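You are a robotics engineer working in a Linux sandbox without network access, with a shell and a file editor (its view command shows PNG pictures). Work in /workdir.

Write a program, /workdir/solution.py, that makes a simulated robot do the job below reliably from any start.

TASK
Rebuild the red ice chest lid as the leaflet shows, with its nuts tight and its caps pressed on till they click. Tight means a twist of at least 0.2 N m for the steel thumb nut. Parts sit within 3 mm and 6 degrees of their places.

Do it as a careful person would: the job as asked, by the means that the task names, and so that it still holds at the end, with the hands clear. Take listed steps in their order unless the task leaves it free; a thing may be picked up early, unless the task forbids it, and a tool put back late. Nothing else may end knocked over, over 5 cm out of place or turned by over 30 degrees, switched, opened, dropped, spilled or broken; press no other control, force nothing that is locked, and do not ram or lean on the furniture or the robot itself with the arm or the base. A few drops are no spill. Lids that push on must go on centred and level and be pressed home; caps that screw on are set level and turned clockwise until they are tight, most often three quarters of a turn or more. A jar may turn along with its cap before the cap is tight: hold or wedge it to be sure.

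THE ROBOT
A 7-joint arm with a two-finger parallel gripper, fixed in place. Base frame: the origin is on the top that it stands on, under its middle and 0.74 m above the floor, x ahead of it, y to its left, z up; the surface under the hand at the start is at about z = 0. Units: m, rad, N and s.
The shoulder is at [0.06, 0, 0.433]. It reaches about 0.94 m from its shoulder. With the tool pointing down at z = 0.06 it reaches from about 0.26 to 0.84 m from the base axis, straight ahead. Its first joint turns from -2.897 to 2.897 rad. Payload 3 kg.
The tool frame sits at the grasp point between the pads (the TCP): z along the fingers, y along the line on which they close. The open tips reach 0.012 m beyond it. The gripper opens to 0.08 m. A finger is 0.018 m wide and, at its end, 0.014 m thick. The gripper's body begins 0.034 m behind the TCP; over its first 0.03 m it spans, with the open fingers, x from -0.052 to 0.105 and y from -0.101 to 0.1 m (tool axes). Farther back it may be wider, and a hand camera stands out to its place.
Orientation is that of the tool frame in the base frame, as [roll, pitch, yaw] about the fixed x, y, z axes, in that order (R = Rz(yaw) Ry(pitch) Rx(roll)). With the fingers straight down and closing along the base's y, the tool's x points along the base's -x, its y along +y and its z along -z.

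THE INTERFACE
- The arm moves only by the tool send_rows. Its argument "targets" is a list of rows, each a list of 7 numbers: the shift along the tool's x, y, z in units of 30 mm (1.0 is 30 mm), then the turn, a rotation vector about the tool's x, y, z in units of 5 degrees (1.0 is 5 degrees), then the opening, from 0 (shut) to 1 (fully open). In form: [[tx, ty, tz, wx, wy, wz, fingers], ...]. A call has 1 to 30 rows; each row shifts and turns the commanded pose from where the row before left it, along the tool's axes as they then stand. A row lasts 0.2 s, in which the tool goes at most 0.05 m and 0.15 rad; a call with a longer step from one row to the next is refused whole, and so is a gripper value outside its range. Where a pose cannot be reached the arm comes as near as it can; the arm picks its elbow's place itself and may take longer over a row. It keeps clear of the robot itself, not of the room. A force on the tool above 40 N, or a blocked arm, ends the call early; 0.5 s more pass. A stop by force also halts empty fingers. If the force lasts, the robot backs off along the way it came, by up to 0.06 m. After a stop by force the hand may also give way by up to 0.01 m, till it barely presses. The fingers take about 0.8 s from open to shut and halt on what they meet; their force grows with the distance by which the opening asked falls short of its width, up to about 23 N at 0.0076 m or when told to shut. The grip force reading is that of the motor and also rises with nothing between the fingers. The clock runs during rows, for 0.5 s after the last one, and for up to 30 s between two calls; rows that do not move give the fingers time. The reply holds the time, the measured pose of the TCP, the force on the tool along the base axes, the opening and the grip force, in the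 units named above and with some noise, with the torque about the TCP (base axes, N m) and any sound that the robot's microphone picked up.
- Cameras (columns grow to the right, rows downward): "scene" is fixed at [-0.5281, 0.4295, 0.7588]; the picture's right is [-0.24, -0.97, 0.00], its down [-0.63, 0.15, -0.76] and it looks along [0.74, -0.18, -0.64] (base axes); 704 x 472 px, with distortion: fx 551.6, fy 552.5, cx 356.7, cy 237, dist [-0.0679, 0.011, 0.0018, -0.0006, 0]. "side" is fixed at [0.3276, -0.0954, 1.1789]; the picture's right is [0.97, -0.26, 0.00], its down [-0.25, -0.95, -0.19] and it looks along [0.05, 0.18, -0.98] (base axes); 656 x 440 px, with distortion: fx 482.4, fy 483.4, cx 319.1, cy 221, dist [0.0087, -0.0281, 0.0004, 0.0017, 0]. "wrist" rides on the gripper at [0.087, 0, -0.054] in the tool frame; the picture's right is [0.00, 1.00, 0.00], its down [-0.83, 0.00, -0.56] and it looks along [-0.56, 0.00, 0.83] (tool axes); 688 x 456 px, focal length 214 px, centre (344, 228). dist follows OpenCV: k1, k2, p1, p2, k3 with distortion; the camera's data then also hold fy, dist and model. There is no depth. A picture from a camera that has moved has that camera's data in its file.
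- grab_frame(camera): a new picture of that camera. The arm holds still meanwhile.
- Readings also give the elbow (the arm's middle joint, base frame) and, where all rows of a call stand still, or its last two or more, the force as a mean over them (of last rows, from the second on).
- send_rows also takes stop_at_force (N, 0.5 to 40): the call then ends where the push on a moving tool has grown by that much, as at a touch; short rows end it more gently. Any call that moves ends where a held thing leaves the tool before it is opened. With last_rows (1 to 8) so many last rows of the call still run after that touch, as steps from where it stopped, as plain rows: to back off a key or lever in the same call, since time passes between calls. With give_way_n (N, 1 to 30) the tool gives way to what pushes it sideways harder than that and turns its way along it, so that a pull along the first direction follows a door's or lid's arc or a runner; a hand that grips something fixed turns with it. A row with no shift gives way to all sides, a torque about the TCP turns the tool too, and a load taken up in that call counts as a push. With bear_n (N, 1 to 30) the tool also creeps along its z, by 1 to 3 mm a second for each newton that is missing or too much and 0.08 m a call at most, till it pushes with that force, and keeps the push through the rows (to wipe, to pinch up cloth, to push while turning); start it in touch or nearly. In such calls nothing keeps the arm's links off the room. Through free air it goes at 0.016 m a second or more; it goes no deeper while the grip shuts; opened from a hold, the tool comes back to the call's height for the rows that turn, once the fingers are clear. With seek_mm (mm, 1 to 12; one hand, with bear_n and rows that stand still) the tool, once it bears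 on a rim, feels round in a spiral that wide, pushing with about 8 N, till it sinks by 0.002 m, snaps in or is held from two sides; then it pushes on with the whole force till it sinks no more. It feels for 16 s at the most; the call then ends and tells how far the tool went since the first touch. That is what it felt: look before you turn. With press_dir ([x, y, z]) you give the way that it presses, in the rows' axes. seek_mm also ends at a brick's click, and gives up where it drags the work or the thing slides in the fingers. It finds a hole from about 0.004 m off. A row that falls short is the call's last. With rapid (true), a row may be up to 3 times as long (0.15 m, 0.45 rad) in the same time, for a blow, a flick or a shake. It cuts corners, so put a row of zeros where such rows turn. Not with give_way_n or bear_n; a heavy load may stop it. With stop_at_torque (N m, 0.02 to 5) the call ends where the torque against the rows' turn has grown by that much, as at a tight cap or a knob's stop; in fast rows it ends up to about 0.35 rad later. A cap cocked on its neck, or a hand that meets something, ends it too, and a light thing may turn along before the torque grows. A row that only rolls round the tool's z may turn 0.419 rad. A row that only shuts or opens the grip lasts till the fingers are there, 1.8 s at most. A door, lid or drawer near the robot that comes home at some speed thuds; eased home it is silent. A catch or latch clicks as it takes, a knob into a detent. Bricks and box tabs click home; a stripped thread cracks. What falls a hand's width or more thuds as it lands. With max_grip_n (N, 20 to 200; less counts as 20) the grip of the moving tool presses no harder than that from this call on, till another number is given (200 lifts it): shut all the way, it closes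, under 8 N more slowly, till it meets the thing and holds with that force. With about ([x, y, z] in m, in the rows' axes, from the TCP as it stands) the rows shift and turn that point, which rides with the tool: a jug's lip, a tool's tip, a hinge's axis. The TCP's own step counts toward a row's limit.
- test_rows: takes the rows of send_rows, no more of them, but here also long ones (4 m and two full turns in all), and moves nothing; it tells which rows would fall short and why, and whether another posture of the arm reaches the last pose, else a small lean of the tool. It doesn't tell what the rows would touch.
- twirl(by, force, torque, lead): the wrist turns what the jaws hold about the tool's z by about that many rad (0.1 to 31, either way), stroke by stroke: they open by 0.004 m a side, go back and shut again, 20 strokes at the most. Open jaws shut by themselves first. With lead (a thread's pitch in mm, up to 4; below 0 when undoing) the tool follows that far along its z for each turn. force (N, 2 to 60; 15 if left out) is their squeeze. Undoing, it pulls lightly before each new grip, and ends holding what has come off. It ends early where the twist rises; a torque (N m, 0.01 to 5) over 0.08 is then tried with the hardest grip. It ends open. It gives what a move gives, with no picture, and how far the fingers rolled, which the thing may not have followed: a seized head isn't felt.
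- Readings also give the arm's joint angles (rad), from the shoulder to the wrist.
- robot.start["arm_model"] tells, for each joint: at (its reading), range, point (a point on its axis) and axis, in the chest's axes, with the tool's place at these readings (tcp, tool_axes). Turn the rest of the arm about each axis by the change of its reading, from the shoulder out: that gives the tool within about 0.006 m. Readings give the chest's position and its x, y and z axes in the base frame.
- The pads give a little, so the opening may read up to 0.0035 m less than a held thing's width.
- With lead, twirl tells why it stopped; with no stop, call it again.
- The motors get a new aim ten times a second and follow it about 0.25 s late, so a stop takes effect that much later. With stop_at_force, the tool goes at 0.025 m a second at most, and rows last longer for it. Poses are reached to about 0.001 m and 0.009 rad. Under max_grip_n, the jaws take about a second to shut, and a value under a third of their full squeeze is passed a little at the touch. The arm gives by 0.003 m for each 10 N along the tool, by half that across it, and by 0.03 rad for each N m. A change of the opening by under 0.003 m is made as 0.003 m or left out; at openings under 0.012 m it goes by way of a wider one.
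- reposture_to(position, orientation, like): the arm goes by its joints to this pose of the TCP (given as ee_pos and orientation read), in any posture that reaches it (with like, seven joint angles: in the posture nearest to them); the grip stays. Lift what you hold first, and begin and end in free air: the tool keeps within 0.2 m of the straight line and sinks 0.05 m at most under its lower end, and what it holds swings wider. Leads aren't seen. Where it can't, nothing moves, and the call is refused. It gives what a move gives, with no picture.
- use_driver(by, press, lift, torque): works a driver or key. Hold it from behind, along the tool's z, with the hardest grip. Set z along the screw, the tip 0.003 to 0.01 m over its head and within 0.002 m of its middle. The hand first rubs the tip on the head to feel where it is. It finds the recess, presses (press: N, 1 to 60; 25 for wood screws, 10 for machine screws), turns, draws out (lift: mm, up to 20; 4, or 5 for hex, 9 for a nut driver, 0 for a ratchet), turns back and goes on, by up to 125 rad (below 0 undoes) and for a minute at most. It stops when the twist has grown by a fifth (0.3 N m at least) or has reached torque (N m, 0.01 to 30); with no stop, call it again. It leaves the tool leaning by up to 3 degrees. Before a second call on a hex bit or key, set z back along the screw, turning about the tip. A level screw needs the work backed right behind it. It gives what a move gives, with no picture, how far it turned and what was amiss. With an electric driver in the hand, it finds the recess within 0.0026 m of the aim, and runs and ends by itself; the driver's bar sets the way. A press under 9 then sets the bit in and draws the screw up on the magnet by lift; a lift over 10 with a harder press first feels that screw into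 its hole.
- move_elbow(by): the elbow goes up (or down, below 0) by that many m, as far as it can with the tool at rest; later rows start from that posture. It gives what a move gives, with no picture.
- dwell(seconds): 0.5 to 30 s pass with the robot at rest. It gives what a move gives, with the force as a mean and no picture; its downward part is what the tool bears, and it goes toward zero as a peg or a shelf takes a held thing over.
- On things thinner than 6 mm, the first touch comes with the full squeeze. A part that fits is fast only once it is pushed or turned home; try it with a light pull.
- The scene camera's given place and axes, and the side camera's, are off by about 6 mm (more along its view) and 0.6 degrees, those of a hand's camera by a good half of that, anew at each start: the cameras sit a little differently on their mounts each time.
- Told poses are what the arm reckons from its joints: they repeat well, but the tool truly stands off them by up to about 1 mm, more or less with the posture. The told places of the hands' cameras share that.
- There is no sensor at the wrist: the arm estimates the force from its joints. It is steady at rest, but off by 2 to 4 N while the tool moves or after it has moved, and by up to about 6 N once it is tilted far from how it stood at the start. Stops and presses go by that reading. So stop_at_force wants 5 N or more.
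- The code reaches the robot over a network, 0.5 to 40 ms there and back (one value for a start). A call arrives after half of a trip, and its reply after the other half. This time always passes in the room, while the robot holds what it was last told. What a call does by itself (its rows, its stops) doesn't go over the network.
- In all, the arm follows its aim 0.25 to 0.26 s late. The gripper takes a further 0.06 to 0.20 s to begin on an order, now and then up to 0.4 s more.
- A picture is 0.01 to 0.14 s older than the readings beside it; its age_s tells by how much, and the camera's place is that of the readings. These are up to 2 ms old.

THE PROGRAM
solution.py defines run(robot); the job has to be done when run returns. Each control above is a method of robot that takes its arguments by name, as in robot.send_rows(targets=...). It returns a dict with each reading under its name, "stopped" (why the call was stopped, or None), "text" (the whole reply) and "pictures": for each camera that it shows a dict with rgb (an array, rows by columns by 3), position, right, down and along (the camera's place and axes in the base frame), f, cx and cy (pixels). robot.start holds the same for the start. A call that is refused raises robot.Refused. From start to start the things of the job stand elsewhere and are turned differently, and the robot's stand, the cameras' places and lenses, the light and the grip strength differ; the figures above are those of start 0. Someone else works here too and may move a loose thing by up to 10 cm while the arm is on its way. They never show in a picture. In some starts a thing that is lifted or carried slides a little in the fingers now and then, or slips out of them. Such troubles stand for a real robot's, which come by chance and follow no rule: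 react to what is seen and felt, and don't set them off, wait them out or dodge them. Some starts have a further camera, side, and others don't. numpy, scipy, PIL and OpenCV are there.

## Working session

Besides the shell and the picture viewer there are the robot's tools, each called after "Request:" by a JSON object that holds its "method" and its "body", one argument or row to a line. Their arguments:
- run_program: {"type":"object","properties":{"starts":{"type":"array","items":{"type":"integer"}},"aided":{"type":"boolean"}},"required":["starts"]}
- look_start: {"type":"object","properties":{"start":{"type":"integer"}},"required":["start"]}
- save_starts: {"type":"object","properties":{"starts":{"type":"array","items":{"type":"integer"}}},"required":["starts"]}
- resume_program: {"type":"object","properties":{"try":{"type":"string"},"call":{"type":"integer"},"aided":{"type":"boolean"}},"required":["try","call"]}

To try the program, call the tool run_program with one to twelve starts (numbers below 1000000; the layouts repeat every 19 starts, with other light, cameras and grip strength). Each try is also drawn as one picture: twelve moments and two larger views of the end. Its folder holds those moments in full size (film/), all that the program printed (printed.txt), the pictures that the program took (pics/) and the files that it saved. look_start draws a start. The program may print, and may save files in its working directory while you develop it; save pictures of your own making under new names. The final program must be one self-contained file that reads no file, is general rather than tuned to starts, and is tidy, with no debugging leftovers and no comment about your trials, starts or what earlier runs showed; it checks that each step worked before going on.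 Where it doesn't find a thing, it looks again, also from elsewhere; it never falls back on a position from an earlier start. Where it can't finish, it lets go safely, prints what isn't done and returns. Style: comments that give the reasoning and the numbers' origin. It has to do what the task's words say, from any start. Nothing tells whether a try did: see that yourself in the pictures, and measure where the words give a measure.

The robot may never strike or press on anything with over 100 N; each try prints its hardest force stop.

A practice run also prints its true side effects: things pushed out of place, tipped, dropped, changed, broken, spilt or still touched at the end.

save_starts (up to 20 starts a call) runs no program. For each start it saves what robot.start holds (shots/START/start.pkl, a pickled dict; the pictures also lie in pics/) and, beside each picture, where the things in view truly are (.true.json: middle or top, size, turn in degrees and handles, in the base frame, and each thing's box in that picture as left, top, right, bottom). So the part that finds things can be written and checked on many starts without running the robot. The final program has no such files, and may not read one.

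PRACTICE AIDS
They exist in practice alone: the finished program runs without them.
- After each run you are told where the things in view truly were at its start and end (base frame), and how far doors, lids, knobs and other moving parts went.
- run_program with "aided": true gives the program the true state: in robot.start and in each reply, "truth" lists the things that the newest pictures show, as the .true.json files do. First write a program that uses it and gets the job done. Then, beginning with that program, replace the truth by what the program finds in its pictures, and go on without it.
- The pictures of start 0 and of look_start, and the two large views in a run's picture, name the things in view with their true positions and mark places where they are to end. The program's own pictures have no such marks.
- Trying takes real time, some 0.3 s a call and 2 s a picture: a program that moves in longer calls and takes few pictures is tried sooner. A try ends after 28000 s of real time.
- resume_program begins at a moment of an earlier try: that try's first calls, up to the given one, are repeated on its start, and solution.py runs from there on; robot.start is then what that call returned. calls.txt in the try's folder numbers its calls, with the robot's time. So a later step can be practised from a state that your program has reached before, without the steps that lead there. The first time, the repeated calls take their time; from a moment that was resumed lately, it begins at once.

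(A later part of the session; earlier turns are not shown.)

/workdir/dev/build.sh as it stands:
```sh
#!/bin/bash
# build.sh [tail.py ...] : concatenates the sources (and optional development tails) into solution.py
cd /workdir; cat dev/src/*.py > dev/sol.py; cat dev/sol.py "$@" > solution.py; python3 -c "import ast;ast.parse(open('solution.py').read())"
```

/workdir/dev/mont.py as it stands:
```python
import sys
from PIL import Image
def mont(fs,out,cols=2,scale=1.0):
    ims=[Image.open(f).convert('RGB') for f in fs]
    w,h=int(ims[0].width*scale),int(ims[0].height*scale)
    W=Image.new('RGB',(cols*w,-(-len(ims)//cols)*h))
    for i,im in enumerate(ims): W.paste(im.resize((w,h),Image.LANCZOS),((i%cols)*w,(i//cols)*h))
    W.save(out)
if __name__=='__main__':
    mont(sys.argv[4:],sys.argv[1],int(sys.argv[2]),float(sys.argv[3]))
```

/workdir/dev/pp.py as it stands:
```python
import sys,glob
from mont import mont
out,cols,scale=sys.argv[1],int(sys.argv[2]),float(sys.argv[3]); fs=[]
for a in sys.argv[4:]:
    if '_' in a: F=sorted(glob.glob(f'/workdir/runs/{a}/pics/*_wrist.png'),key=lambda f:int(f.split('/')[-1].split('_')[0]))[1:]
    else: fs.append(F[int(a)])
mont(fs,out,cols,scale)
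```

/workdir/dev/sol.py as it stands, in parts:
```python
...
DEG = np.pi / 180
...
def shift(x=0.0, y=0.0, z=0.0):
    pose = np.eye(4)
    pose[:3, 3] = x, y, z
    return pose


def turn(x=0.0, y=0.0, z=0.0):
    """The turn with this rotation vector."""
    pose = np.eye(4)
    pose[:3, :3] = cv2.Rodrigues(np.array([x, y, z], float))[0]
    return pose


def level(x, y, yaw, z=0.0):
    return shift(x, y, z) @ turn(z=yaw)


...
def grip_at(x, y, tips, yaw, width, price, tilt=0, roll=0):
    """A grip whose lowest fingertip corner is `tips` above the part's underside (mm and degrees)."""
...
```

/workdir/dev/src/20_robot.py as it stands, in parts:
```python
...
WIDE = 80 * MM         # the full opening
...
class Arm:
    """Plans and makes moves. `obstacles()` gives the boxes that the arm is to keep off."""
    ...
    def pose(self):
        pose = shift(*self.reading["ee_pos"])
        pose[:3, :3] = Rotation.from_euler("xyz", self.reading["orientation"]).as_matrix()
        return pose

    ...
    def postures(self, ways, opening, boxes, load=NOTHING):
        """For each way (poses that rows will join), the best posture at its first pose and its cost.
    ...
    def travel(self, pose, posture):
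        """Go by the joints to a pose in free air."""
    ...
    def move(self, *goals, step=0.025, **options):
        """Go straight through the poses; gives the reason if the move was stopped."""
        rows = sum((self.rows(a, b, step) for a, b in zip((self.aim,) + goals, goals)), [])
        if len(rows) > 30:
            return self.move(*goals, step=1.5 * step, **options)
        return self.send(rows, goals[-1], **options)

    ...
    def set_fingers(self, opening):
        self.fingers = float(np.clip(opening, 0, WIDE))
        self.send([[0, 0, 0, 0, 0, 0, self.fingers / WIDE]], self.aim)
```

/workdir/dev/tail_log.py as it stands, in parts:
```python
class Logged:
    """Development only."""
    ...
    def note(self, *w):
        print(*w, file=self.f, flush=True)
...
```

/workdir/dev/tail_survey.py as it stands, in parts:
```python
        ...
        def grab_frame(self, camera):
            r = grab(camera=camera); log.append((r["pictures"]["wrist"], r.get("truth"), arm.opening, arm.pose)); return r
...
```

View /tmp/a.png

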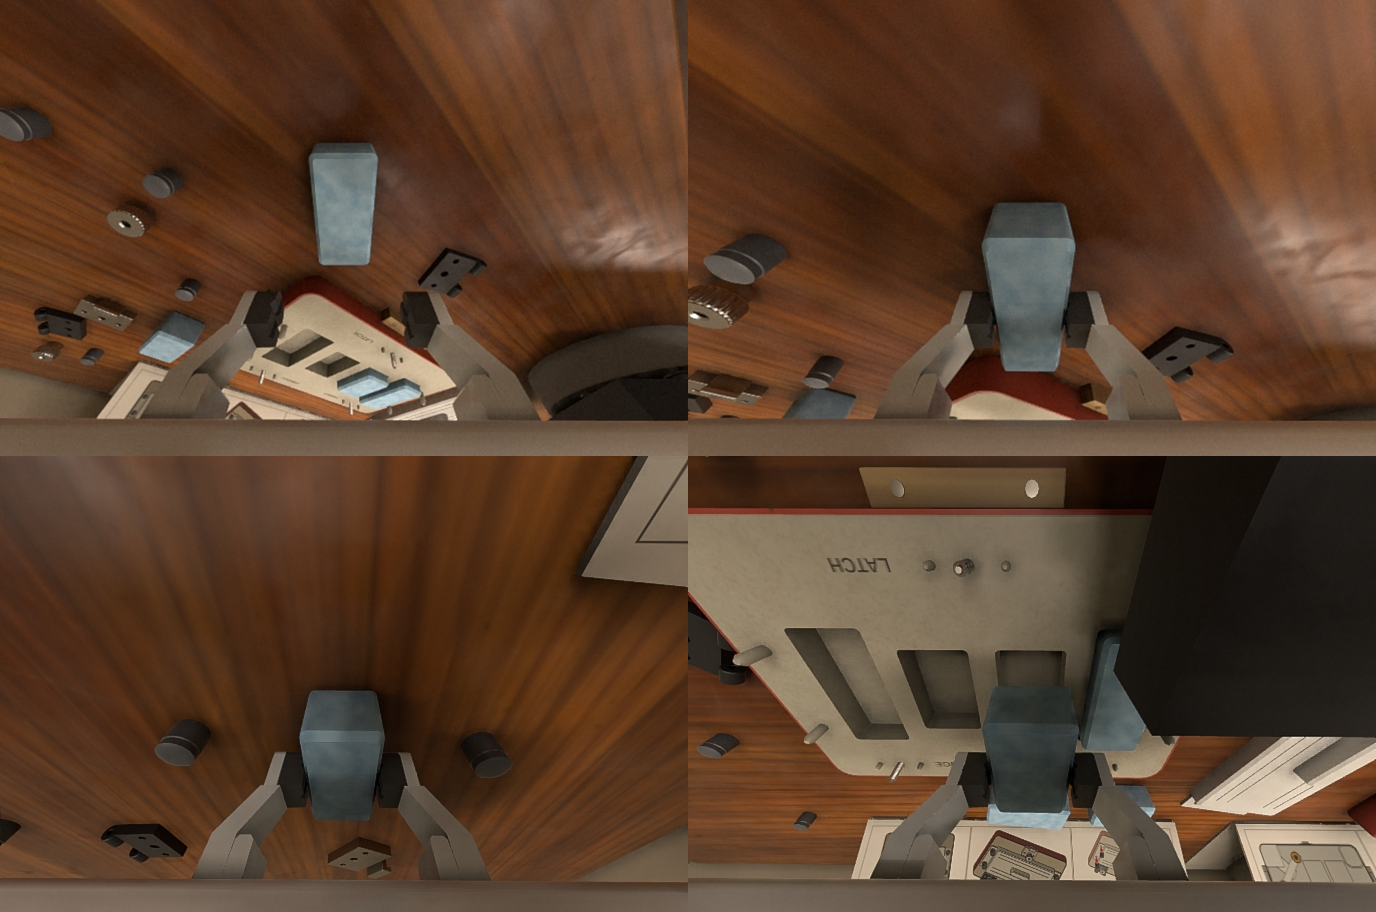

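```bash
cd /workdir; cat > dev/inhand.py <<'E'
import sys,re,numpy as np
for run in sys.argv[1:]:
    kind=None; seq=[]; last=''
    def flush():
        if len(seq)>1:
            A=np.array([s[0] for s in seq]); d=A-A[0]
            big=np.abs(d[:,:3]).max()>2.0 or np.abs(d[:,3]).max()>2.5
            if big and np.abs(A[0,:3]).max()<30:
                print(run,kind)
                prev=None
                for a,c in seq:
                    if prev is None or np.abs(np.array(a)-prev)[:4].max()>1.5: print('     ',a,c[:150]); prev=np.array(a)
        seq.clear()
    for l in open(f'/workdir/runs/{run}/log.txt'):
        if l.startswith('# ====='): flush(); kind=l.split('=====')[1].strip()
        elif l.startswith('# inspect'): flush()
        elif l.startswith('   inhand'):
            seq.append(([float(x) for x in re.findall(r'-?\d+\.?\d*',l)],last))
        else: last=re.sub(r' F \[.*\] op',' op',l.strip()).replace(', ',',')
    flush()
E
python3 dev/inhand.py 017_start{38,39,40,42,46,49,56} | head -120
```

```text
017_start38 long foam 22
      [-0.7, -0.2, -0.5, 0.0, 0.0] 132 t199 send_rows [0.0,0.0,-54.0,0.0,0.0,0.0,36.0,4] -> [0.4397,0.3858,0.083] op 0.0366 2.3
      [-0.3, 0.3, 3.3, 0.2, 0.0] 138 t207 send_rows [0.0,0.0,0.0,0.0,0.0,0.0,45.0,1] -> [0.1208,0.2804,0.0407] op 0.0446 0.1
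017_start38 short foam 42
      [-1.0, 0.3, 3.7, -0.4, 0.0] 180 t262 send_rows [0.0,-0.0,-54.0,0.0,0.0,0.0,36.0,3] -> [0.481,0.4167,0.0832] op 0.0368 1.9
      [1.8, -0.1, 0.9, 0.1, 6.0] 185 t270 send_rows [-0.0,0.0,18.5,0.0,0.0,0.0,36.0,7] 6 -> [0.1799,0.2608,0.0413] op 0.0368 2.0
      [1.6, -0.1, 3.9, 0.1, 0.0] 186 t271 send_rows [0.0,0.0,0.0,0.0,0.0,0.0,45.0,1] -> [0.1799,0.2607,0.0413] op 0.0449 0.0
017_start38 short foam 53
      [0.2, -0.7, 0.2, 0.3, 0.0] 200 t286 send_rows [0.0,0.0,-54.0,0.0,0.0,0.0,59.0,4] -> [0.0783,0.4282,0.0827] op 0.0598 2.3
      [0.1, -0.0, 2.5, -0.0, 0.0] 203 t289 send_rows [-0.4,0.1,31.5,-0.0,-0.0,0.1,59.0,3] -> [0.2391,0.2611,0.0589] op 0.0596 1.7
017_start38 long foam 55
      [0.6, -0.6, -0.0, 0.2, 0.0] 320 t495 send_rows [0.0,0.0,-54.0,0.0,0.0,0.0,36.0,4] -> [0.5693,0.355,0.0828] op 0.0361 1.6
      [0.4, 0.2, 3.7, 0.1, 0.0] 326 t503 send_rows [0.0,0.0,0.0,0.0,0.0,0.0,45.0,1] -> [0.2973,0.2613,0.0415] op 0.0453 0.1
017_start38 nut 117
      [0.2, 0.1, -0.3, 63.1, 0.0] 462 t681 send_rows [0.0,0.0,-54.0,0.0,0.0,0.0,0.0,4] -> [0.4736,0.1624,0.0746] op 0.0237 30.3
      [1.4, 0.0, 0.4, 58.4, 0.0] 466 t686 send_rows [0.0,-0.0,14.5,0.0,0.0,0.0,0.0,5] 6 -> [0.1236,0.3398,0.0613] op 0.0237 30.2 <<stopped in row 4: the force on the tool changed by a
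017_start38 nut 118
      [-0.5, 0.0, 0.5, -9.0, 0.0] 525 t786 send_rows [0.0,0.0,-54.0,0.0,0.0,0.0,0.0,3] -> [0.3605,-0.0112,0.0753] op 0.0239 30.0
      [0.6, -0.2, -0.3, -3.5, 0.0] 529 t791 send_rows [-0.0,-0.0,14.5,0.0,0.0,0.0,0.0,5] 6 -> [0.2941,0.3386,0.0605] op 0.0237 29.8 <<stopped in row 4: the force on the tool changed by 
017_start39 long foam 26
      [0.1, 0.4, -1.2, 0.1, 0.0] 55 t114 send_rows [0.0,0.0,-54.0,0.0,0.0,0.0,36.0,4] -> [0.3167,-0.4275,0.0827] op 0.0366 1.9
      [0.5, 0.3, 3.7, 1.0, 0.0] 60 t120 send_rows [0.0,0.0,0.0,0.0,0.0,0.0,45.0,1] -> [0.4793,-0.2394,0.0416] op 0.0448 0.0
017_start39 short foam 28
      [-1.1, 0.2, -1.1, 0.2, 0.0] 92 t167 send_rows [0.0,0.0,-54.0,0.0,0.0,0.0,36.0,4] -> [0.0899,-0.3386,0.0832] op 0.0366 1.9
      [0.3, -0.3, 3.8, -0.0, 0.0] 98 t175 send_rows [0.0,0.0,0.0,0.0,0.0,0.0,45.0,1] -> [0.4204,-0.2611,0.041] op 0.0444 0.1
017_start39 short foam 37
      [-0.7, -0.3, -0.3, -0.0, 0.0] 112 t191 send_rows [0.0,0.0,-54.0,0.0,0.0,0.0,36.0,4] -> [0.6054,-0.4367,0.0826] op 0.0363 0.9
      [0.5, 0.4, -2.4, -0.0, 13.0] 118 t199 send_rows [-0.0,-0.0,18.5,0.0,0.0,0.0,36.0,7] 6 -> [0.3616,-0.2506,0.0415] op 0.0366 1.9
      [-0.5, -0.1, 3.7, -0.0, 0.0] 119 t200 send_rows [0.0,0.0,0.0,0.0,0.0,0.0,45.0,1] -> [0.3611,-0.2516,0.0416] op 0.0455 0.1
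017_start39 long foam 39
      [0.1, 0.1, 0.2, 0.0, 0.0] 146 t233 send_rows [0.0,0.0,-54.0,0.0,0.0,0.0,36.0,4] -> [0.5108,-0.0851,0.0841] op 0.037 2.7
      [0.0, 0.1, 3.2, -0.0, 0.0] 152 t241 send_rows [0.0,0.0,0.0,0.0,0.0,0.0,45.0,1] -> [0.303,-0.2608,0.0412] op 0.0448 0.0
017_start39 nut 50
      [1.0, 0.2, -0.1, -55.1, 0.0] 289 t467 send_rows [0.0,0.0,-54.0,0.0,0.0,0.0,0.0,4] -> [0.1813,-0.295,0.0746] op 0.0241 24.1
      [1.0, -0.5, -0.3, -50.4, 0.0] 293 t471 send_rows [-0.0,-0.0,14.5,0.0,0.0,0.0,0.0,5] 6 -> [0.3071,-0.3373,0.0604] op 0.0241 24.2 <<stopped in row 4: the force on the tool changed by
017_start39 cap 59
      [0.1, -0.5, -0.4, 56.7, 0.0] 458 t754 send_rows [0.0,-0.0,-54.0,0.0,0.0,0.0,0.0,4] -> [-0.0355,-0.2792,0.0752] op 0.0166 24.2
      [0.3, -0.1, 1.9, 57.7, 0.0] 465 t763 send_rows [0.0,0.0,0.0,0.0,0.0,0.0,22.5,1] -> [0.5205,-0.2299,0.0545] op 0.0229 0.1
017_start39 cap 63
      [-0.3, 0.1, -0.8, -85.4, 0.0] 479 t781 send_rows [0.0,0.0,-54.0,0.0,0.0,0.0,0.0,4] -> [0.1402,-0.2505,0.0744] op 0.017 24.0
      [-0.1, 0.2, 2.7, -84.1, 0.0] 486 t808 send_rows [0.0,0.0,0.0,0.0,0.0,0.0,22.5,1] -> [0.5197,-0.2934,0.0549] op 0.0229 0.0
017_start40 long foam 21
      [1.7, -1.0, -1.2, -0.2, 0.0] 41 t82 send_rows [-1.0,0.0,-53.9,0.0,0.0,0.0,36.0,3] -> [0.5048,0.1016,0.0834] op 0.0364 1.5
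      [1.8, 0.7, -1.1, -0.5, 0.0] 43 t92 reposture_to [0.39,0.006,0.093] -> [0.3899,0.0062,0.0935] op 0.0364 2.2 q [-0.29,0.4,0.22,2.67,-0.89,0.38,-3.14]
      [-0.3, 0.6, 0.7, 0.5, 4.0] 46 t95 send_rows [4.8,0.0,17.9,0.0,0.0,0.0,36.0,7] 6 -> [0.3908,0.0059,0.0437] op 0.0364 1.2
      [0.5, 0.7, 3.5, -0.5, 0.0] 47 t96 send_rows [0.0,0.0,0.0,0.0,0.0,0.0,45.0,1] -> [0.3907,0.0059,0.0436] op 0.0454 0.1
017_start40 short foam 25
      [-1.5, 0.5, -0.5, -0.6, 0.0] 61 t112 send_rows [-0.0,-0.0,-54.0,0.0,0.0,0.0,36.0,4] -> [0.4335,0.1632,0.0829] op 0.0353 2.8
      [-0.9, -1.2, -0.5, -0.3, 0.0] 62 t115 reposture_to [0.419,-0.048,0.141] -> [0.4196,-0.0488,0.1409] op 0.0353 2.5 q [-0.16,0.23,0.02,2.8,0.01,0.1,-0.94]
      [1.5, 1.2, 14.9, -1.2, 0.0] 67 t120 send_rows [0.0,0.0,0.0,0.0,0.0,0.0,45.0,1] -> [0.4189,-0.0489,0.0524] op 0.0454 0.0
017_start40 short foam 28
      [0.8, -1.4, -1.0, 0.3, 0.0] 82 t136 send_rows [0.0,0.0,-54.0,0.0,0.0,0.0,36.0,4] -> [0.7213,-0.1485,0.0841] op 0.0344 2.8
      [0.4, -0.8, 3.6, -0.1, 0.0] 88 t144 send_rows [0.0,0.0,0.0,0.0,0.0,0.0,45.0,1] -> [0.4606,-0.0902,0.0416] op 0.0454 0.0
017_start40 long foam 30
      [-0.2, -1.2, -1.0, -0.1, 0.0] 140 t222 send_rows [0.0,0.0,-54.0,0.0,0.0,0.0,36.0,4] -> [0.3359,-0.2633,0.083] op 0.0362 1.7
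      [1.2, -0.3, 3.0, -0.2, 0.0] 146 t231 send_rows [0.0,0.0,0.0,0.0,0.0,0.0,45.0,1] -> [0.5027,-0.1319,0.041] op 0.0452 0.1
017_start42 short foam 87
      [0.0, 0.1, -0.1, 0.2, 0.0] 244 t413 send_rows [0.0,0.0,-54.0,0.0,0.0,0.0,36.0,4] -> [0.092,-0.3202,0.0826] op 0.0348 2.2
      [0.6, -0.2, 3.4, -0.3, 0.0] 250 t421 send_rows [0.0,0.0,0.0,0.0,0.0,0.0,45.0,1] -> [0.4199,-0.2594,0.0411] op 0.0448 0.0
017_start42 long foam 124
      [0.5, -0.1, -0.6, 0.2, 0.0] 403 t684 send_rows [0.0,0.0,-54.0,0.0,0.0,0.0,36.0,3] -> [0.318,-0.4277,0.0831] op 0.0364 1.7 <<stops so far: 1,the hardest at 40 N>>
      [0.4, 1.1, 2.9, 0.7, 0.0] 409 t693 send_rows [0.0,0.0,0.0,0.0,0.0,0.0,45.0,1] -> [0.303,-0.259,0.0406] op 0.0448 0.0 <<stops so far: 1,the hardest at 40 N>>
017_start42 hinge 156
      [1.5, -0.2, -0.1, 0.4, 0.0] 423 t709 send_rows [0.0,0.0,-54.0,0.0,0.0,0.0,0.0,3] -> [0.3716,-0.0724,0.0675] op 0.0492 31.1 <<stops so far: 1,the hardest at 40 N>>
      [-0.0, -0.1, 1.6, 0.6, 4.0] 424 t713 reposture_to [0.477,-0.336,0.14] -> [0.477,-0.3362,0.1392] op 0.0488 29.6 q [-0.69,0.5,0.0,2.25,0.0,0.39,0.88] <<stops so far: 1,the hardest 
017_start42 nut 168
      [2.5, 0.3, -0.1, 71.6, 0.0] 492 t821 send_rows [0.0,0.0,-54.0,0.0,0.0,0.0,0.0,4] -> [0.2267,-0.4158,0.0747] op 0.024 31.0 <<stops so far: 1,the hardest at 40 N>>
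      [1.3, -0.1, 0.6, 74.7, 0.0] 496 t825 send_rows [0.0,0.0,14.5,0.0,0.0,0.0,0.0,5] 6 -> [0.4771,-0.3352,0.0614] op 0.024 30.9 <<stops so far: 1,the hardest at 40 N | stopped in row 
017_start42 nut 170
      [-1.1, 0.0, 0.3, 44.6, 0.0] 573 t968 send_rows [0.0,0.0,-54.0,0.0,0.0,0.0,0.0,4] -> [0.1214,-0.2432,0.075] op 0.0236 31.0 <<stops so far: 1,the hardest at 40 N>>
      [1.1, -0.4, 0.2, 44.8, 0.0] 577 t974 send_rows [-0.0,-0.0,14.5,0.0,0.0,0.0,0.0,5] 6 -> [0.3073,-0.3356,0.0609] op 0.0236 31.1 <<stops so far: 1,the hardest at 40 N | stopped in r
017_start42 nut 172
      [-0.1, -0.3, 0.2, 43.0, 0.0] 651 t1096 send_rows [-0.0,-0.0,-54.0,0.0,0.0,0.0,0.0,4] -> [-0.0267,-0.291,0.0748] op 0.024 31.3 <<stops so far: 1,the hardest at 40 N>>
      [-0.2, -0.2, 0.3, 38.8, 0.0] 653 t1100 reposture_to [0.392,-0.182,0.105] -> [0.392,-0.1817,0.1049] op 0.024 31.3 q [-0.48,0.39,-0.01,2.72,0.04,0.02,-0.01] <<stops so far: 1,the ha
017_start42 liner 174
      [2.9, 0.2, -1.0, -0.1, 0.0] 734 t1242 send_rows [0.0,0.0,-54.0,0.0,0.0,0.0,0.0,4] -> [0.4816,0.0413,0.082] op 0.0176 30.6 <<stops so far: 1,the hardest at 40 N>>
      [-18.1, 13.5, 76.3, -9.2, 19.0] 735 t1246 reposture_to [0.393,-0.259,0.154] -> [0.453,-0.1617,0.1301] op 0.0 24.1 q [-0.39,0.36,0.0,2.61,0.03,0.17,-0.59] <<stops so far: 1,the hardes
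017_start46 long foam 21
      [0.6, -0.4, -0.1, -1.1, 2.0] 42 t84 send_rows [0.0,1.0,-53.9,0.0,0.0,0.0,36.0,4] -> [0.52,0.0866,0.0775] op 0.0373 2.5
      [0.8, -0.2, -2.3, -0.1, 3.0] 45 t92 send_rows [0.1,-0.0,51.0,0.0,0.0,0.0,36.0,3] 6 -> [0.4072,-0.2865,0.0245] op 0.0368 1.9
017_start46 long foam 21
      [0.1, 0.0, 0.0, 0.1, 0.0] 122 t217 send_rows [-0.0,0.0,-54.0,0.0,0.0,0.0,36.0,4] -> [0.5936,-0.0064,0.0828] op 0.037 2.7
      [0.4, -0.3, 3.3, 0.2, 0.0] 127 t224 send_rows [0.0,0.0,0.0,0.0,0.0,0.0,45.0,1] -> [0.3416,0.0269,0.0411] op 0.0444 0.1
017_start46 short foam 52
      [-1.1, -0.6, -0.1, 0.4, 0.0] 141 t240 send_rows [0.0,0.0,-54.0,0.0,0.0,0.0,36.0,4] -> [0.4147,0.1919,0.0834] op 0.0366 2.0
      [-0.1, 0.0, 3.3, 0.1, 0.0] 147 t247 send_rows [0.0,0.0,0.0,0.0,0.0,0.0,45.0,1] -> [0.3827,-0.0154,0.0409] op 0.0453 0.0
017_start46 short foam 56
      [-0.4, -0.5, -0.2, -0.2, 0.0] 177 t290 send_rows [0.0,0.0,-54.0,0.0,0.0,0.0,36.0,4] -> [0.6202,-0.1061,0.0834] op 0.0368 1.9
      [0.6, 0.0, 3.6, 0.1, 0.0] 183 t298 send_rows [0.0,0.0,0.0,0.0,0.0,0.0,45.0,1] -> [0.4242,-0.0568,0.0411] op 0.0449 0.0
017_start46 long foam 65
      [-0.9, -0.2, -0.9, -0.2, 0.0] 197 t313 send_rows [0.0,0.0,-54.0,0.0,0.0,0.0,36.0,4] -> [0.4087,-0.2863,0.0827] op 0.0366 1.7
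      [0.8, -0.3, -2.7, -0.1, 8.0] 202 t320 send_rows [0.0,0.0,18.5,0.0,0.0,0.0,36.0,7] 6 -> [0.466,-0.0985,0.041] op 0.0366 1.8
      [0.7, -0.3, 3.3, -0.2, 0.0] 203 t321 send_rows [0.0,0.0,0.0,0.0,0.0,0.0,45.0,1] -> [0.4659,-0.0986,0.0409] op 0.0449 0.1
017_start46 nut 75
      [-0.8, 0.0, 0.3, 73.8, 0.0] 342 t529 send_rows [0.0,0.0,-54.0,0.0,0.0,0.0,0.0,4] -> [0.7518,-0.268,0.0744] op 0.0244 22.2
      [-0.1, -0.1, 0.4, 69.4, 0.0] 347 t536 send_rows [-0.0,0.0,14.5,0.0,0.0,0.0,0.0,5] 6 -> [0.5185,-0.0428,0.0615] op 0.0242 22.0 <<stopped in row 4: the force on the tool changed by 
017_start46 cap 82
      [-1.5, 0.0, -0.1, 14.1, 0.0] 528 t856 send_rows [0.0,0.0,-54.0,0.0,0.0,0.0,0.0,4] -> [0.5708,-0.1874,0.0747] op 0.0168 22.1
      [-1.4, 0.3, 0.1, 16.6, 36.0] 529 t859 reposture_to [0.598,-0.008,0.319] -> [0.5987,-0.0076,0.3183] op 0.0168 21.9 q [-0.94,0.15,0.72,2.48,-1.17,-0.12,-2.17]
      [-0.8, 0.2, -0.6, 13.7, 1.0] 531 t863 reposture_to [0.619,-0.075,0.071] -> [0.6194,-0.0748,0.0712] op 0.0168 21.7 q [-0.15,0.73,0.01,2.08,-0.03,0.34,-1.95]
017_start49 long foam 19
      [0.7, -0.2, -0.2, -0.3, 0.0] 129 t223 send_rows [0.0,-0.0,-54.0,0.0,0.0,0.0,36.0,4] -> [0.6045,-0.0115,0.0832] op 0.0347 2.4
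      [0.8, 0.2, 3.9, -1.1, 0.0] 134 t230 send_rows [0.0,0.0,0.0,0.0,0.0,0.0,45.0,1] -> [0.3767,-0.0086,0.0413] op 0.0446 0.0
017_start49 short foam 57
      [-1.3, 0.2, 0.5, 0.0, 0.0] 148 t247 send_rows [0.0,-0.0,-54.0,0.0,0.0,0.0,59.0,3] -> [0.4672,0.1778,0.0837] op 0.0594 1.8
      [-1.5, -0.3, 2.1, -0.3, 0.0] 150 t250 reposture_to [0.418,-0.05,0.091] -> [0.4181,-0.0498,0.0913] op 0.0596 2.2 q [-0.15,0.43,0.02,2.75,0.06,-0.04,0.59]
      [1.1, 0.2, 2.2, -0.2, 1.0] 153 t253 send_rows [-0.1,0.0,18.5,0.0,0.0,0.0,59.0,7] 6 -> [0.4185,-0.0509,0.0453] op 0.059 1.4 <<stopped in row 6: the held thing left the tool; the 
      [2.6, 0.1, 7.1, -0.2, 0.0] 154 t254 send_rows [0.0,0.0,0.0,0.0,0.0,0.0,68.0,1] -> [0.4186,-0.0509,0.0452] op 0.068 0.2
017_start49 short foam 59
      [2.6, -0.1, -0.9, 0.2, 0.0] 169 t272 send_rows [-1.0,-0.0,-53.9,0.0,0.0,0.0,36.0,3] -> [0.8407,-0.1786,0.0839] op 0.0349 3.1
      [0.4, 0.4, -4.0, -0.1, 15.0] 175 t281 send_rows [4.7,0.0,17.9,0.0,0.0,0.0,36.0,7] 6 -> [0.4603,-0.0913,0.0433] op 0.0349 2.6
017_start49 long foam 62
      [-1.6, 0.3, 6.2, 0.5, 14.0] 206 t327 send_rows [0.0,1.0,-53.9,0.0,0.0,0.0,36.0,4] -> [0.5385,0.0785,0.0782] op 0.0347 2.8
      [-1.1, 0.3, 2.2, -0.0, 0.0] 208 t332 send_rows [-0.1,-0.0,51.0,0.0,0.0,0.0,36.0,3] 6 -> [0.4199,0.1653,0.0319] op 0.0347 2.5 <<stopped in row 3: the force on the tool changed by 
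      [-1.1, 0.3, 5.2, -0.0, 0.0] 209 t333 send_rows [0.0,0.0,0.0,0.0,0.0,0.0,49.0,1] -> [0.4199,0.1653,0.0319] op 0.0488 0.1
017_start56 long foam 21
      [-0.7, -1.7, 0.0, 0.1, 0.0] 38 t77 send_rows [0.0,0.0,-54.0,0.0,0.0,0.0,36.0,4] -> [0.4192,-0.3448,0.0825] op 0.0364 1.3
      [0.4, 1.1, 0.4, -0.4, 0.0] 39 t81 reposture_to [0.259,-0.17,0.091] -> [0.2596,-0.1699,0.0908] op 0.0364 1.7 q [-0.95,0.45,-0.04,2.68,-2.15,-0.02,-1.96]
      [2.7, 0.6, -0.5, -0.3, 6.0] 42 t84 send_rows [-0.1,-0.0,18.5,0.0,0.0,0.0,36.0,7] 6 -> [0.2573,-0.1704,0.041] op 0.0367 2.6
      [2.7, 1.6, 3.4, 0.2, 0.0] 43 t85 send_rows [0.0,0.0,0.0,0.0,0.0,0.0,45.0,1] -> [0.2573,-0.1704,0.0409] op 0.0445 0.0
```

```bash
cd /workdir; tail -3 runs/017_start46/calls.txt; tail -8 runs/017_start46/log.txt | cut -c1-200; cat > dev/x_carry.py <<'E'
def run(robot):
    robot = Logged(robot); arm = Arm(robot, lambda: [])
    def things(*names):
        T = arm.reading.get("truth") or robot.truth
        return [t for t in T if any(n in t["name"] for n in names)]
    def show(*names):
        robot.grab_frame(camera="wrist")
        for t in robot.truth:
            if any(n in t["name"] for n in names): note("   ", t["name"], t["centre"], t["yaw"], t["tilt"], t["foot_top_z"])
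    def go(pose):
        q, c = arm.postures([[pose]], arm.opening, [])
        arm.travel(pose, q[0])
    if robot.start["t"] < 1:
        foams = things("foam"); note(foams)
        f = min([t for t in foams if "long" in t["name"]], key=lambda t: abs(np.hypot(t["centre"][0] - .06, t["centre"][1]) - 0.5))
        P = level(*f["centre"][:2], f["yaw"] * DEG)
        for tips, target in ((17, 0), (17, 0.030), (17, 0.033), (12, 0), (17, 0)):
            g = grip_at(0, 0, tips, 90, 41, 0)
            arm.set_fingers(0.056); go(P @ g.pose @ shift(z=-0.06)); arm.move(P @ g.pose)
            arm.set_fingers(target); robot.dwell(seconds=0.6); show("long foam")
            arm.move(shift(z=0.05) @ arm.aim); show("long foam")
            go(shift(-0.05, 0.1, 0.15) @ P @ turn(z=1.0) @ g.pose); show("long foam")
            go(P @ g.pose @ shift(z=-0.05)); show("long foam")
            arm.move(P @ g.pose @ shift(z=0.002), stop_at_force=6); show("long foam")
            arm.set_fingers(0.045); show("long foam"); arm.move(shift(z=0.06) @ arm.aim); show("long foam")
            f = min(things("long foam"), key=lambda t: np.linalg.norm(np.array(t["centre"]) - P[:3, 3])); P = level(*f["centre"][:2], f["yaw"] * DEG)
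        return
    arm.fingers = arm.opening
    S = level(0.4003, -0.0336, -45 * DEG)
    arm.move(shift(z=0.05) @ arm.aim); show("cap", "shell", "liner")
    # press the last cap again
    c = min(things("cap"), key=lambda t: np.linalg.norm(np.array(t["centre"]) - arm.pose[:3, 3]))
    arm.set_fingers(0); g = arm.aim.copy(); g[:3, 3] = c["centre"][0], c["centre"][1], 0.059
    arm.move(shift(z=0.008) @ g); arm.move(shift(z=-0.012) @ g, step=0.002, stop_at_force=30); arm.move(shift(z=0.1) @ g); show("cap")
    for yaw in (90, 0):
        l = things("liner")[0]; L = level(*l["centre"][:2], l["yaw"] * DEG, 0.026)
        g = grip_at(0, 0, 16.5, yaw, 70 if yaw else 17.4, 0)
        arm.set_fingers(WIDE if yaw else 0.035); go(L @ g.pose @ shift(z=-0.06)); show("shell", "liner"); arm.move(L @ g.pose, stop_at_force=6)
        arm.set_fingers(0); robot.dwell(seconds=0.6); home = arm.aim
        arm.move(shift(z=0.018) @ home, step=0.004); robot.dwell(seconds=1); show("shell", "liner", "cap")
        arm.move(shift(z=0.05) @ home, step=0.01); arm.move(shift(0.03, 0.03, 0.05) @ home @ turn(z=0.5), step=0.015); robot.dwell(seconds=3); show("shell", "liner")
        arm.move(shift(z=0.05) @ home, step=0.015); arm.move(shift(z=0.018) @ home, step=0.01); show("shell", "liner")
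        arm.move(shift(z=-0.002) @ home, step=0.003, stop_at_force=15); show("shell", "liner")
        arm.set_fingers(WIDE); arm.move(shift(z=0.08) @ home); show("shell", "liner", "cap", "nut")
E
bash dev/build.sh dev/tail_log.py dev/x_carry.py
```

```text
663 1036.0 s send_rows
664 1037.2 s send_rows
665 1037.2 s grab_frame
668 t1036 send_rows [0.0, 0.0, 18.0, 0.0, 0.0, 0.0, 0.0, 10] 25 -> [0.5177, -0.1032, 0.0604] F [1.4, -0.5, 2.8] T [-0.15, 0.06, 0.11] op 0.0 17.3 <<heard: snap | stopped in row 10: the force on the to
# pressed [0.42 0.08 1.4 ]
669 t1037 send_rows [-0.0, -0.0, -55.0, 0.0, 0.0, 0.0, 0.0, 3] -> [0.5168, -0.1031, 0.1142] F [0.8, -1.5, -0.4] T [0.15, -0.02, -0.04] op 0.0 17.2 
670 grab_frame pic 115
# shell 0.97 58 [-0.25 -0.09 -0.19  0.25] [0.15 0.18 0.25 2.56]
# verify cap 0.87 45 [0.21 0.75] 1.0844397982384882e-15
# TRUTH press cap [-0.13  0.05 10.  ] 36.0 0 [0.031, 0.048]
##  ALL DONE
```

Request:
{"method": "run_program", "body": {
  "starts": [46],
  "aided": true
}}

```text
start 46: the program ran to its end; ended at 77 s after 90 calls; force stops 1, the hardest at 40 N; side effects: none; picture: runs/018_start46/film.png
truly, at the start (base frame, m): long foam block middle [0.594, -0.006, 0.015], turned 60.0 degrees; short foam block middle [0.415, 0.194, 0.015], turned -28.0 degrees; short foam block middle [0.62, -0.106, 0.015], turned 133.0 degrees; long foam block middle [0.532, 0.092, 0.015], turned 28.0 degrees; lid liner middle [0.235, 0.197, 0.016], turned 49.0 degrees; hinge leaf middle [0.761, -0.117, 0.006], turned -124.0 degrees; hinge leaf middle [0.301, -0.206, 0.006], turned 69.0 degrees; latch catch middle [0.688, -0.142, 0.008], turned -47.0 degrees; steel thumb nut middle [0.817, -0.06, 0.009], turned -1.0 degrees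; steel thumb nut middle [0.577, -0.275, 0.009], turned -18.0 degrees; steel thumb nut middle [0.753, -0.268, 0.009], turned -151.0 degrees; press cap middle [0.57, -0.187, 0.009], turned 149.0 degrees; press cap middle [0.61, -0.345, 0.009], turned -75.0 degrees; press cap middle [0.771, -0.042, 0.009], turned 51.0 degrees; press cap middle [0.539, -0.305, 0.009], turned 179.0 degrees; lid leaflet middle [0.638, 0.199, 0.133], turned -45.0 degrees
truly, at the end (base frame, m): long foam block middle [0.594, -0.006, 0.015], turned 60.0 degrees; short foam block middle [0.415, 0.194, 0.015], turned -28.0 degrees; short foam block middle [0.62, -0.106, 0.015], turned 133.0 degrees; long foam block middle [0.532, 0.092, 0.015], turned 28.0 degrees; lid liner middle [0.235, 0.197, 0.016], turned 49.0 degrees; hinge leaf middle [0.761, -0.117, 0.006], turned -124.0 degrees; hinge leaf middle [0.301, -0.206, 0.006], turned 69.0 degrees; latch catch middle [0.688, -0.142, 0.008], turned -47.0 degrees; steel thumb nut middle [0.817, -0.06, 0.009], turned -1.0 degrees; steel thumb nut middle [0.577, -0.275, 0.009], turned -18.0 degrees; steel thumb nut middle [0.753, -0.268, 0.009], turned -151.0 degrees; press cap middle [0.57, -0.187, 0.009], turned 149.0 degrees; press cap middle [0.61, -0.345, 0.009], turned -75.0 degrees; press cap middle [0.771, -0.042, 0.009], turned 51.0 degrees; press cap middle [0.539, -0.305, 0.009], turned 179.0 degrees; lid leaflet middle [0.645, 0.205, 0.133], turned -45.0 degrees
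```

```bash
cd /workdir; cut -c1-260 runs/018_start46/log.txt | head -30
```

```text
# [{'name': 'long foam block', 'centre': [0.594, -0.006, 0.015], 'size': [0.041, 0.09, 0.03], 'yaw': 60.0, 'tilt': 0, 'foot_top_z': [0.0, 0.03]}, {'name': 'short foam block', 'centre': [0.415, 0.194, 0.015], 'size': [0.041, 0.064, 0.03], 'yaw': -28.0, 'tilt': 
1 t1 send_rows [0.0, 0.0, 0.0, 0.0, 0.0, 0.0, 56.0, 1] -> [0.5555, 0.0707, 0.253] F [-0.12, -0.18, -0.06] T [0.03, 0.02, -0.02] op 0.0559 0.1 
2 t3 reposture_to [0.532, 0.092, 0.089] -> [0.5318, 0.092, 0.0885] F [0.9, -0.7, -0.9] T [-0.08, 0.13, 0.13] op 0.0559 0.0 q [0.22, 0.56, -0.02, 2.39, 0.03, 0.2, 1.26] 
3 t5 send_rows [0.0, -0.0, 60.0, 0.0, 0.0, 0.0, 56.0, 3] -> [0.5333, 0.0918, 0.0314] F [1.1, -1.6, -0.6] T [0.14, 0.25, 0.04] op 0.0559 0.2 <<stops so far: 1, the hardest at 40 N | stopped in row 3: the force on the tool passed its limit at 40 N (the readings 
4 t6 send_rows [0.0, 0.0, 0.0, 0.0, 0.0, 0.0, 0.0, 1] -> [0.5328, 0.0914, 0.0327] F [1.37, -1.22, 1.59] T [0.19, 0.39, 0.06] op 0.0244 22.0 <<stops so far: 1, the hardest at 40 N>>
5 t7 dwell 0.6 -> [0.5329, 0.0914, 0.0328] F [1.48, -1.0, 2.5] T [0.21, 0.39, 0.04] op 0.0242 21.4 <<stops so far: 1, the hardest at 40 N>>
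6 grab_frame pic 0
#     long foam block [0.594, -0.006, 0.015] 60.0 0 [0.0, 0.03]
#     long foam block [0.532, 0.092, 0.015] 28.0 1 [0.0, 0.03]
7 t8 send_rows [0.0, -0.2, -50.0, 0.0, 0.0, 0.0, 0.0, 3] -> [0.5323, 0.0914, 0.0822] F [1.1, -1.4, 1.3] T [0.17, 0.22, 0.02] op 0.0242 21.6 <<stops so far: 1, the hardest at 40 N>>
8 grab_frame pic 1
#     long foam block [0.594, -0.006, 0.015] 60.0 0 [0.0, 0.03]
#     long foam block [0.532, 0.092, 0.065] 28.0 1 [0.049, 0.08]
9 t10 reposture_to [0.482, 0.192, 0.179] -> [0.482, 0.1919, 0.1788] F [2.1, -3.1, -1.5] T [0.35, 0.19, 0.14] op 0.0242 22.4 q [0.41, 0.27, 0.01, 2.51, -0.0, 0.36, 0.51] <<stops so far: 1, the hardest at 40 N>>
10 grab_frame pic 2
#     long foam block [0.594, -0.006, 0.015] 60.0 0 [0.0, 0.03]
#     long foam block [0.481, 0.192, 0.161] 85.0 0 [0.146, 0.176]
11 t12 reposture_to [0.532, 0.092, 0.079] -> [0.5315, 0.0917, 0.0788] F [1.6, -0.6, 1.2] T [-0.05, 0.18, -0.02] op 0.0242 22.6 q [0.2, 0.59, -0.0, 2.38, 0.02, 0.17, 1.25] <<stops so far: 1, the hardest at 40 N>>
12 grab_frame pic 3
#     long foam block [0.594, -0.006, 0.015] 60.0 0 [0.0, 0.03]
#     long foam block [0.531, 0.093, 0.061] 28.0 0 [0.046, 0.076]
13 t15 send_rows [0.0, -0.0, 52.0, 0.0, 0.0, 0.0, 0.0, 3] 6 -> [0.5321, 0.0922, 0.0329] F [1.0, -2.0, 1.1] T [-0.11, 0.05, 0.01] op 0.0244 22.2 <<stops so far: 1, the hardest at 40 N | stopped in row 3: the force on the tool changed by as much as was asked; th
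14 grab_frame pic 4
#     long foam block [0.594, -0.006, 0.015] 60.0 0 [0.0, 0.03]
#     long foam block [0.531, 0.093, 0.015] 28.0 1 [0.0, 0.031]
15 t16 send_rows [0.0, 0.0, 0.0, 0.0, 0.0, 0.0, 45.0, 1] -> [0.5321, 0.0923, 0.0327] F [0.39, -1.96, 0.97] T [-0.1, -0.05, 0.03] op 0.0453 0.1 <<stops so far: 1, the hardest at 40 N>>
16 grab_frame pic 5
#     long foam block [0.594, -0.006, 0.015] 60.0 0 [0.0, 0.03]
#     long foam block [0.531, 0.093, 0.015] 28.0 0 [0.0, 0.03]
17 t17 send_rows [0.0, 0.0, -60.0, 0.0, 0.0, 0.0, 45.0, 3] -> [0.5313, 0.0919, 0.0924] F [1.0, -1.1, 0.0] T [0.05, 0.14, -0.08] op 0.0453 0.0 <<stops so far: 1, the hardest at 40 N>>
```

```bash
cd /workdir; sed -n '31,200p' runs/018_start46/log.txt | grep -v "0.594, -0.006\|grab_frame" | sed -e 's/<<stops so far: 1, the hardest at 40 N>>//; s/stops so far: 1, the hardest at 40 N | //; s/ F \[.*\] op/ op/; s/, /,/g; s/long foam block//' | cut -c1-170 | paste - - | cut -c1-250 | head -50; cd dev;  python3 pp.py /tmp/a.png 2 0.7 018_start46 1 2 8 15
```

```text
#      [0.531,0.093,0.015] 28.0 0 [0.0,0.03]	19 t18 send_rows [0.0,0.0,0.0,0.0,0.0,0.0,56.0,1] -> [0.5315,0.092,0.0924] op 0.0564 0.1 
20 t18 reposture_to [0.531,0.093,0.089] -> [0.5309,0.0926,0.0892] op 0.0564 0.1 q [0.22,0.56,-0.01,2.39,0.04,0.19,1.25] 	21 t20 send_rows [0.0,-0.0,60.0,0.0,0.0,0.0,56.0,3] -> [0.5313,0.0931,0.0286] op 0.0564 0.2 
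22 t22 send_rows [0.0,0.0,0.0,0.0,0.0,0.0,30.0,1] -> [0.5305,0.0924,0.0294] op 0.0322 4.6 <<stopped in row 1: the held thing left the tool; the commanded pose is now the 	23 t23 dwell 0.6 -> [0.5305,0.0924,0.0294] op 0.0315 4.8 
#      [0.531,0.092,0.015] 28.0 0 [0.0,0.03]	25 t24 send_rows [0.0,0.2,-50.0,0.0,0.0,0.0,30.0,3] -> [0.5305,0.0924,0.0792] op 0.0315 4.8 
#      [0.531,0.092,0.065] 28.0 0 [0.05,0.08]	27 t26 reposture_to [0.481,0.193,0.179] -> [0.481,0.1934,0.1796] op 0.0315 5.1 q [0.42,0.26,0.01,2.52,0.0,0.36,0.51] 
#      [0.481,0.193,0.165] 86.0 0 [0.15,0.18]	29 t27 reposture_to [0.531,0.093,0.079] -> [0.5312,0.0926,0.0792] op 0.0315 5.2 q [0.21,0.59,-0.0,2.38,0.04,0.18,1.25] 
#      [0.531,0.092,0.065] 28.0 0 [0.05,0.08]	31 t30 send_rows [0.0,-0.0,52.0,0.0,0.0,0.0,30.0,3] 6 -> [0.5313,0.0931,0.0288] op 0.0315 5.5 <<stopped in row 3: the force on the tool changed by as much as was asked; t
#      [0.531,0.093,0.015] 28.0 0 [0.0,0.03]	33 t31 send_rows [0.0,0.0,0.0,0.0,0.0,0.0,45.0,1] -> [0.5313,0.0931,0.0287] op 0.0444 0.0 
#      [0.531,0.093,0.015] 28.0 0 [0.0,0.03]	35 t32 send_rows [0.0,0.0,-60.0,0.0,0.0,0.0,45.0,3] -> [0.5311,0.0929,0.0883] op 0.0444 0.0 
#      [0.531,0.093,0.015] 28.0 0 [0.0,0.03]	37 t33 send_rows [0.0,0.0,0.0,0.0,0.0,0.0,56.0,1] -> [0.5314,0.0929,0.0885] op 0.0554 0.0 
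38 t34 reposture_to [0.531,0.093,0.089] -> [0.5314,0.0929,0.0885] op 0.0554 0.0 q [0.22,0.56,-0.01,2.39,0.06,0.19,1.23] 	39 t35 send_rows [0.0,-0.0,60.0,0.0,0.0,0.0,56.0,3] -> [0.5315,0.0934,0.0294] op 0.0554 0.0 
40 t37 send_rows [0.0,0.0,0.0,0.0,0.0,0.0,33.0,1] -> [0.5314,0.0935,0.0299] op 0.0283 10.6 <<stopped in row 1: the held thing left the tool; the commanded pose is now the	41 t38 dwell 0.6 -> [0.5311,0.0934,0.0296] op 0.034 2.4 
#      [0.531,0.093,0.015] 28.0 0 [0.0,0.03]	43 t39 send_rows [0.2,0.1,-50.0,0.0,0.0,0.0,33.0,3] -> [0.5308,0.0937,0.0802] op 0.0343 3.4 
#      [0.531,0.093,0.066] 28.0 0 [0.051,0.081]	45 t40 reposture_to [0.481,0.193,0.179] -> [0.481,0.1928,0.1794] op 0.0343 3.0 q [0.43,0.26,0.0,2.52,-0.02,0.36,0.53] 
#      [0.481,0.192,0.165] 85.0 0 [0.15,0.18]	47 t42 reposture_to [0.531,0.093,0.079] -> [0.5312,0.0928,0.0784] op 0.0343 3.0 q [0.21,0.59,-0.01,2.38,0.04,0.18,1.25] 
#      [0.531,0.092,0.064] 28.0 0 [0.049,0.079]	49 t45 send_rows [0.0,-0.0,52.0,0.0,0.0,0.0,33.0,3] 6 -> [0.5314,0.093,0.0283] op 0.0345 3.3 
#      [0.532,0.092,0.015] 28.0 0 [0.0,0.03]	51 t46 send_rows [0.0,0.0,0.0,0.0,0.0,0.0,45.0,1] -> [0.5312,0.0928,0.0273] op 0.0453 0.0 
#      [0.532,0.092,0.015] 28.0 0 [0.0,0.03]	53 t47 send_rows [0.0,0.0,-60.0,0.0,0.0,0.0,45.0,3] -> [0.5308,0.0928,0.0864] op 0.0453 0.1 
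#      [0.532,0.092,0.015] 28.0 0 [0.0,0.03]	55 t48 send_rows [0.0,0.0,0.0,0.0,0.0,0.0,56.0,1] -> [0.5308,0.0929,0.0869] op 0.0564 0.0 
56 t49 reposture_to [0.532,0.092,0.084] -> [0.5317,0.0922,0.084] op 0.0564 0.2 q [0.21,0.58,-0.01,2.38,0.05,0.18,1.23] 	57 t50 send_rows [0.0,-0.0,60.0,0.0,0.0,0.0,56.0,3] -> [0.5316,0.092,0.0236] op 0.0564 0.1 
58 t51 send_rows [0.0,0.0,0.0,0.0,0.0,0.0,0.0,1] -> [0.5317,0.0923,0.0244] op 0.0251 19.6 	59 t52 dwell 0.6 -> [0.5318,0.0923,0.0243] op 0.0246 21.7 
#      [0.532,0.093,0.015] 28.0 0 [0.0,0.03]	61 t54 send_rows [0.0,0.0,-50.0,0.0,0.0,0.0,0.0,3] -> [0.5312,0.0918,0.074] op 0.0246 21.0 
#      [0.531,0.092,0.065] 28.0 0 [0.05,0.08]	63 t55 reposture_to [0.482,0.192,0.174] -> [0.4819,0.1916,0.1742] op 0.0246 21.3 q [0.42,0.28,0.01,2.51,-0.02,0.35,0.52] 
#      [0.481,0.191,0.165] 85.0 0 [0.149,0.18]	65 t57 reposture_to [0.532,0.092,0.074] -> [0.5319,0.0916,0.074] op 0.0246 20.8 q [0.21,0.61,-0.01,2.37,0.02,0.17,1.26] 
#      [0.531,0.092,0.065] 28.0 0 [0.049,0.08]	67 t60 send_rows [0.0,-0.0,52.0,0.0,0.0,0.0,0.0,3] 6 -> [0.5326,0.0922,0.0242] op 0.0246 21.4 <<stopped in row 3: the force on the tool changed by as much as was asked; t
#      [0.532,0.093,0.015] 28.0 0 [0.0,0.03]	69 t61 send_rows [0.0,0.0,0.0,0.0,0.0,0.0,45.0,1] -> [0.5325,0.0922,0.0241] op 0.0446 0.1 
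#      [0.532,0.093,0.015] 28.0 0 [0.0,0.03]	71 t62 send_rows [0.0,0.0,-60.0,0.0,0.0,0.0,45.0,3] -> [0.5315,0.0915,0.0843] op 0.0446 0.0 
#      [0.532,0.093,0.015] 28.0 0 [0.0,0.03]	73 t63 send_rows [0.0,0.0,0.0,0.0,0.0,0.0,56.0,1] -> [0.5316,0.0915,0.0842] op 0.0557 0.1 
74 t64 reposture_to [0.532,0.093,0.089] -> [0.532,0.0933,0.0892] op 0.0557 0.2 q [0.22,0.56,-0.02,2.39,0.04,0.2,1.25] 	75 t65 send_rows [0.0,-0.0,60.0,0.0,0.0,0.0,56.0,3] -> [0.532,0.0931,0.0287] op 0.0557 0.0 
76 t66 send_rows [0.0,0.0,0.0,0.0,0.0,0.0,0.0,1] -> [0.5324,0.0932,0.0295] op 0.0253 21.9 	77 t67 dwell 0.6 -> [0.5324,0.0932,0.0295] op 0.0244 22.3 
#      [0.532,0.093,0.015] 28.0 0 [0.0,0.03]	79 t68 send_rows [0.0,0.0,-50.0,0.0,0.0,0.0,0.0,3] -> [0.5318,0.0931,0.0789] op 0.0242 22.4 
#      [0.532,0.093,0.064] 28.0 0 [0.049,0.08]	81 t70 reposture_to [0.482,0.193,0.179] -> [0.482,0.1935,0.1794] op 0.0242 22.0 q [0.43,0.27,0.0,2.51,0.0,0.36,0.51] 
#      [0.482,0.193,0.165] 85.0 0 [0.15,0.18]	83 t72 reposture_to [0.532,0.093,0.079] -> [0.5317,0.0926,0.0788] op 0.0242 22.2 q [0.21,0.59,-0.01,2.38,0.03,0.18,1.25] 
#      [0.532,0.092,0.064] 28.0 0 [0.049,0.08]	85 t74 send_rows [0.0,-0.0,52.0,0.0,0.0,0.0,0.0,3] 6 -> [0.5325,0.0934,0.0294] op 0.0242 21.8 <<stopped in row 3: the force on the tool changed by as much as was asked; t
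#      [0.533,0.093,0.015] 28.0 0 [0.0,0.03]	87 t76 send_rows [0.0,0.0,0.0,0.0,0.0,0.0,45.0,1] -> [0.532,0.0931,0.0293] op 0.0453 0.0 
#      [0.532,0.092,0.015] 28.0 0 [0.0,0.03]	89 t77 send_rows [0.0,0.0,-60.0,0.0,0.0,0.0,45.0,3] -> [0.5316,0.093,0.0893] op 0.0453 0.2 
#      [0.532,0.092,0.015] 28.0 0 [0.0,0.03]	
```

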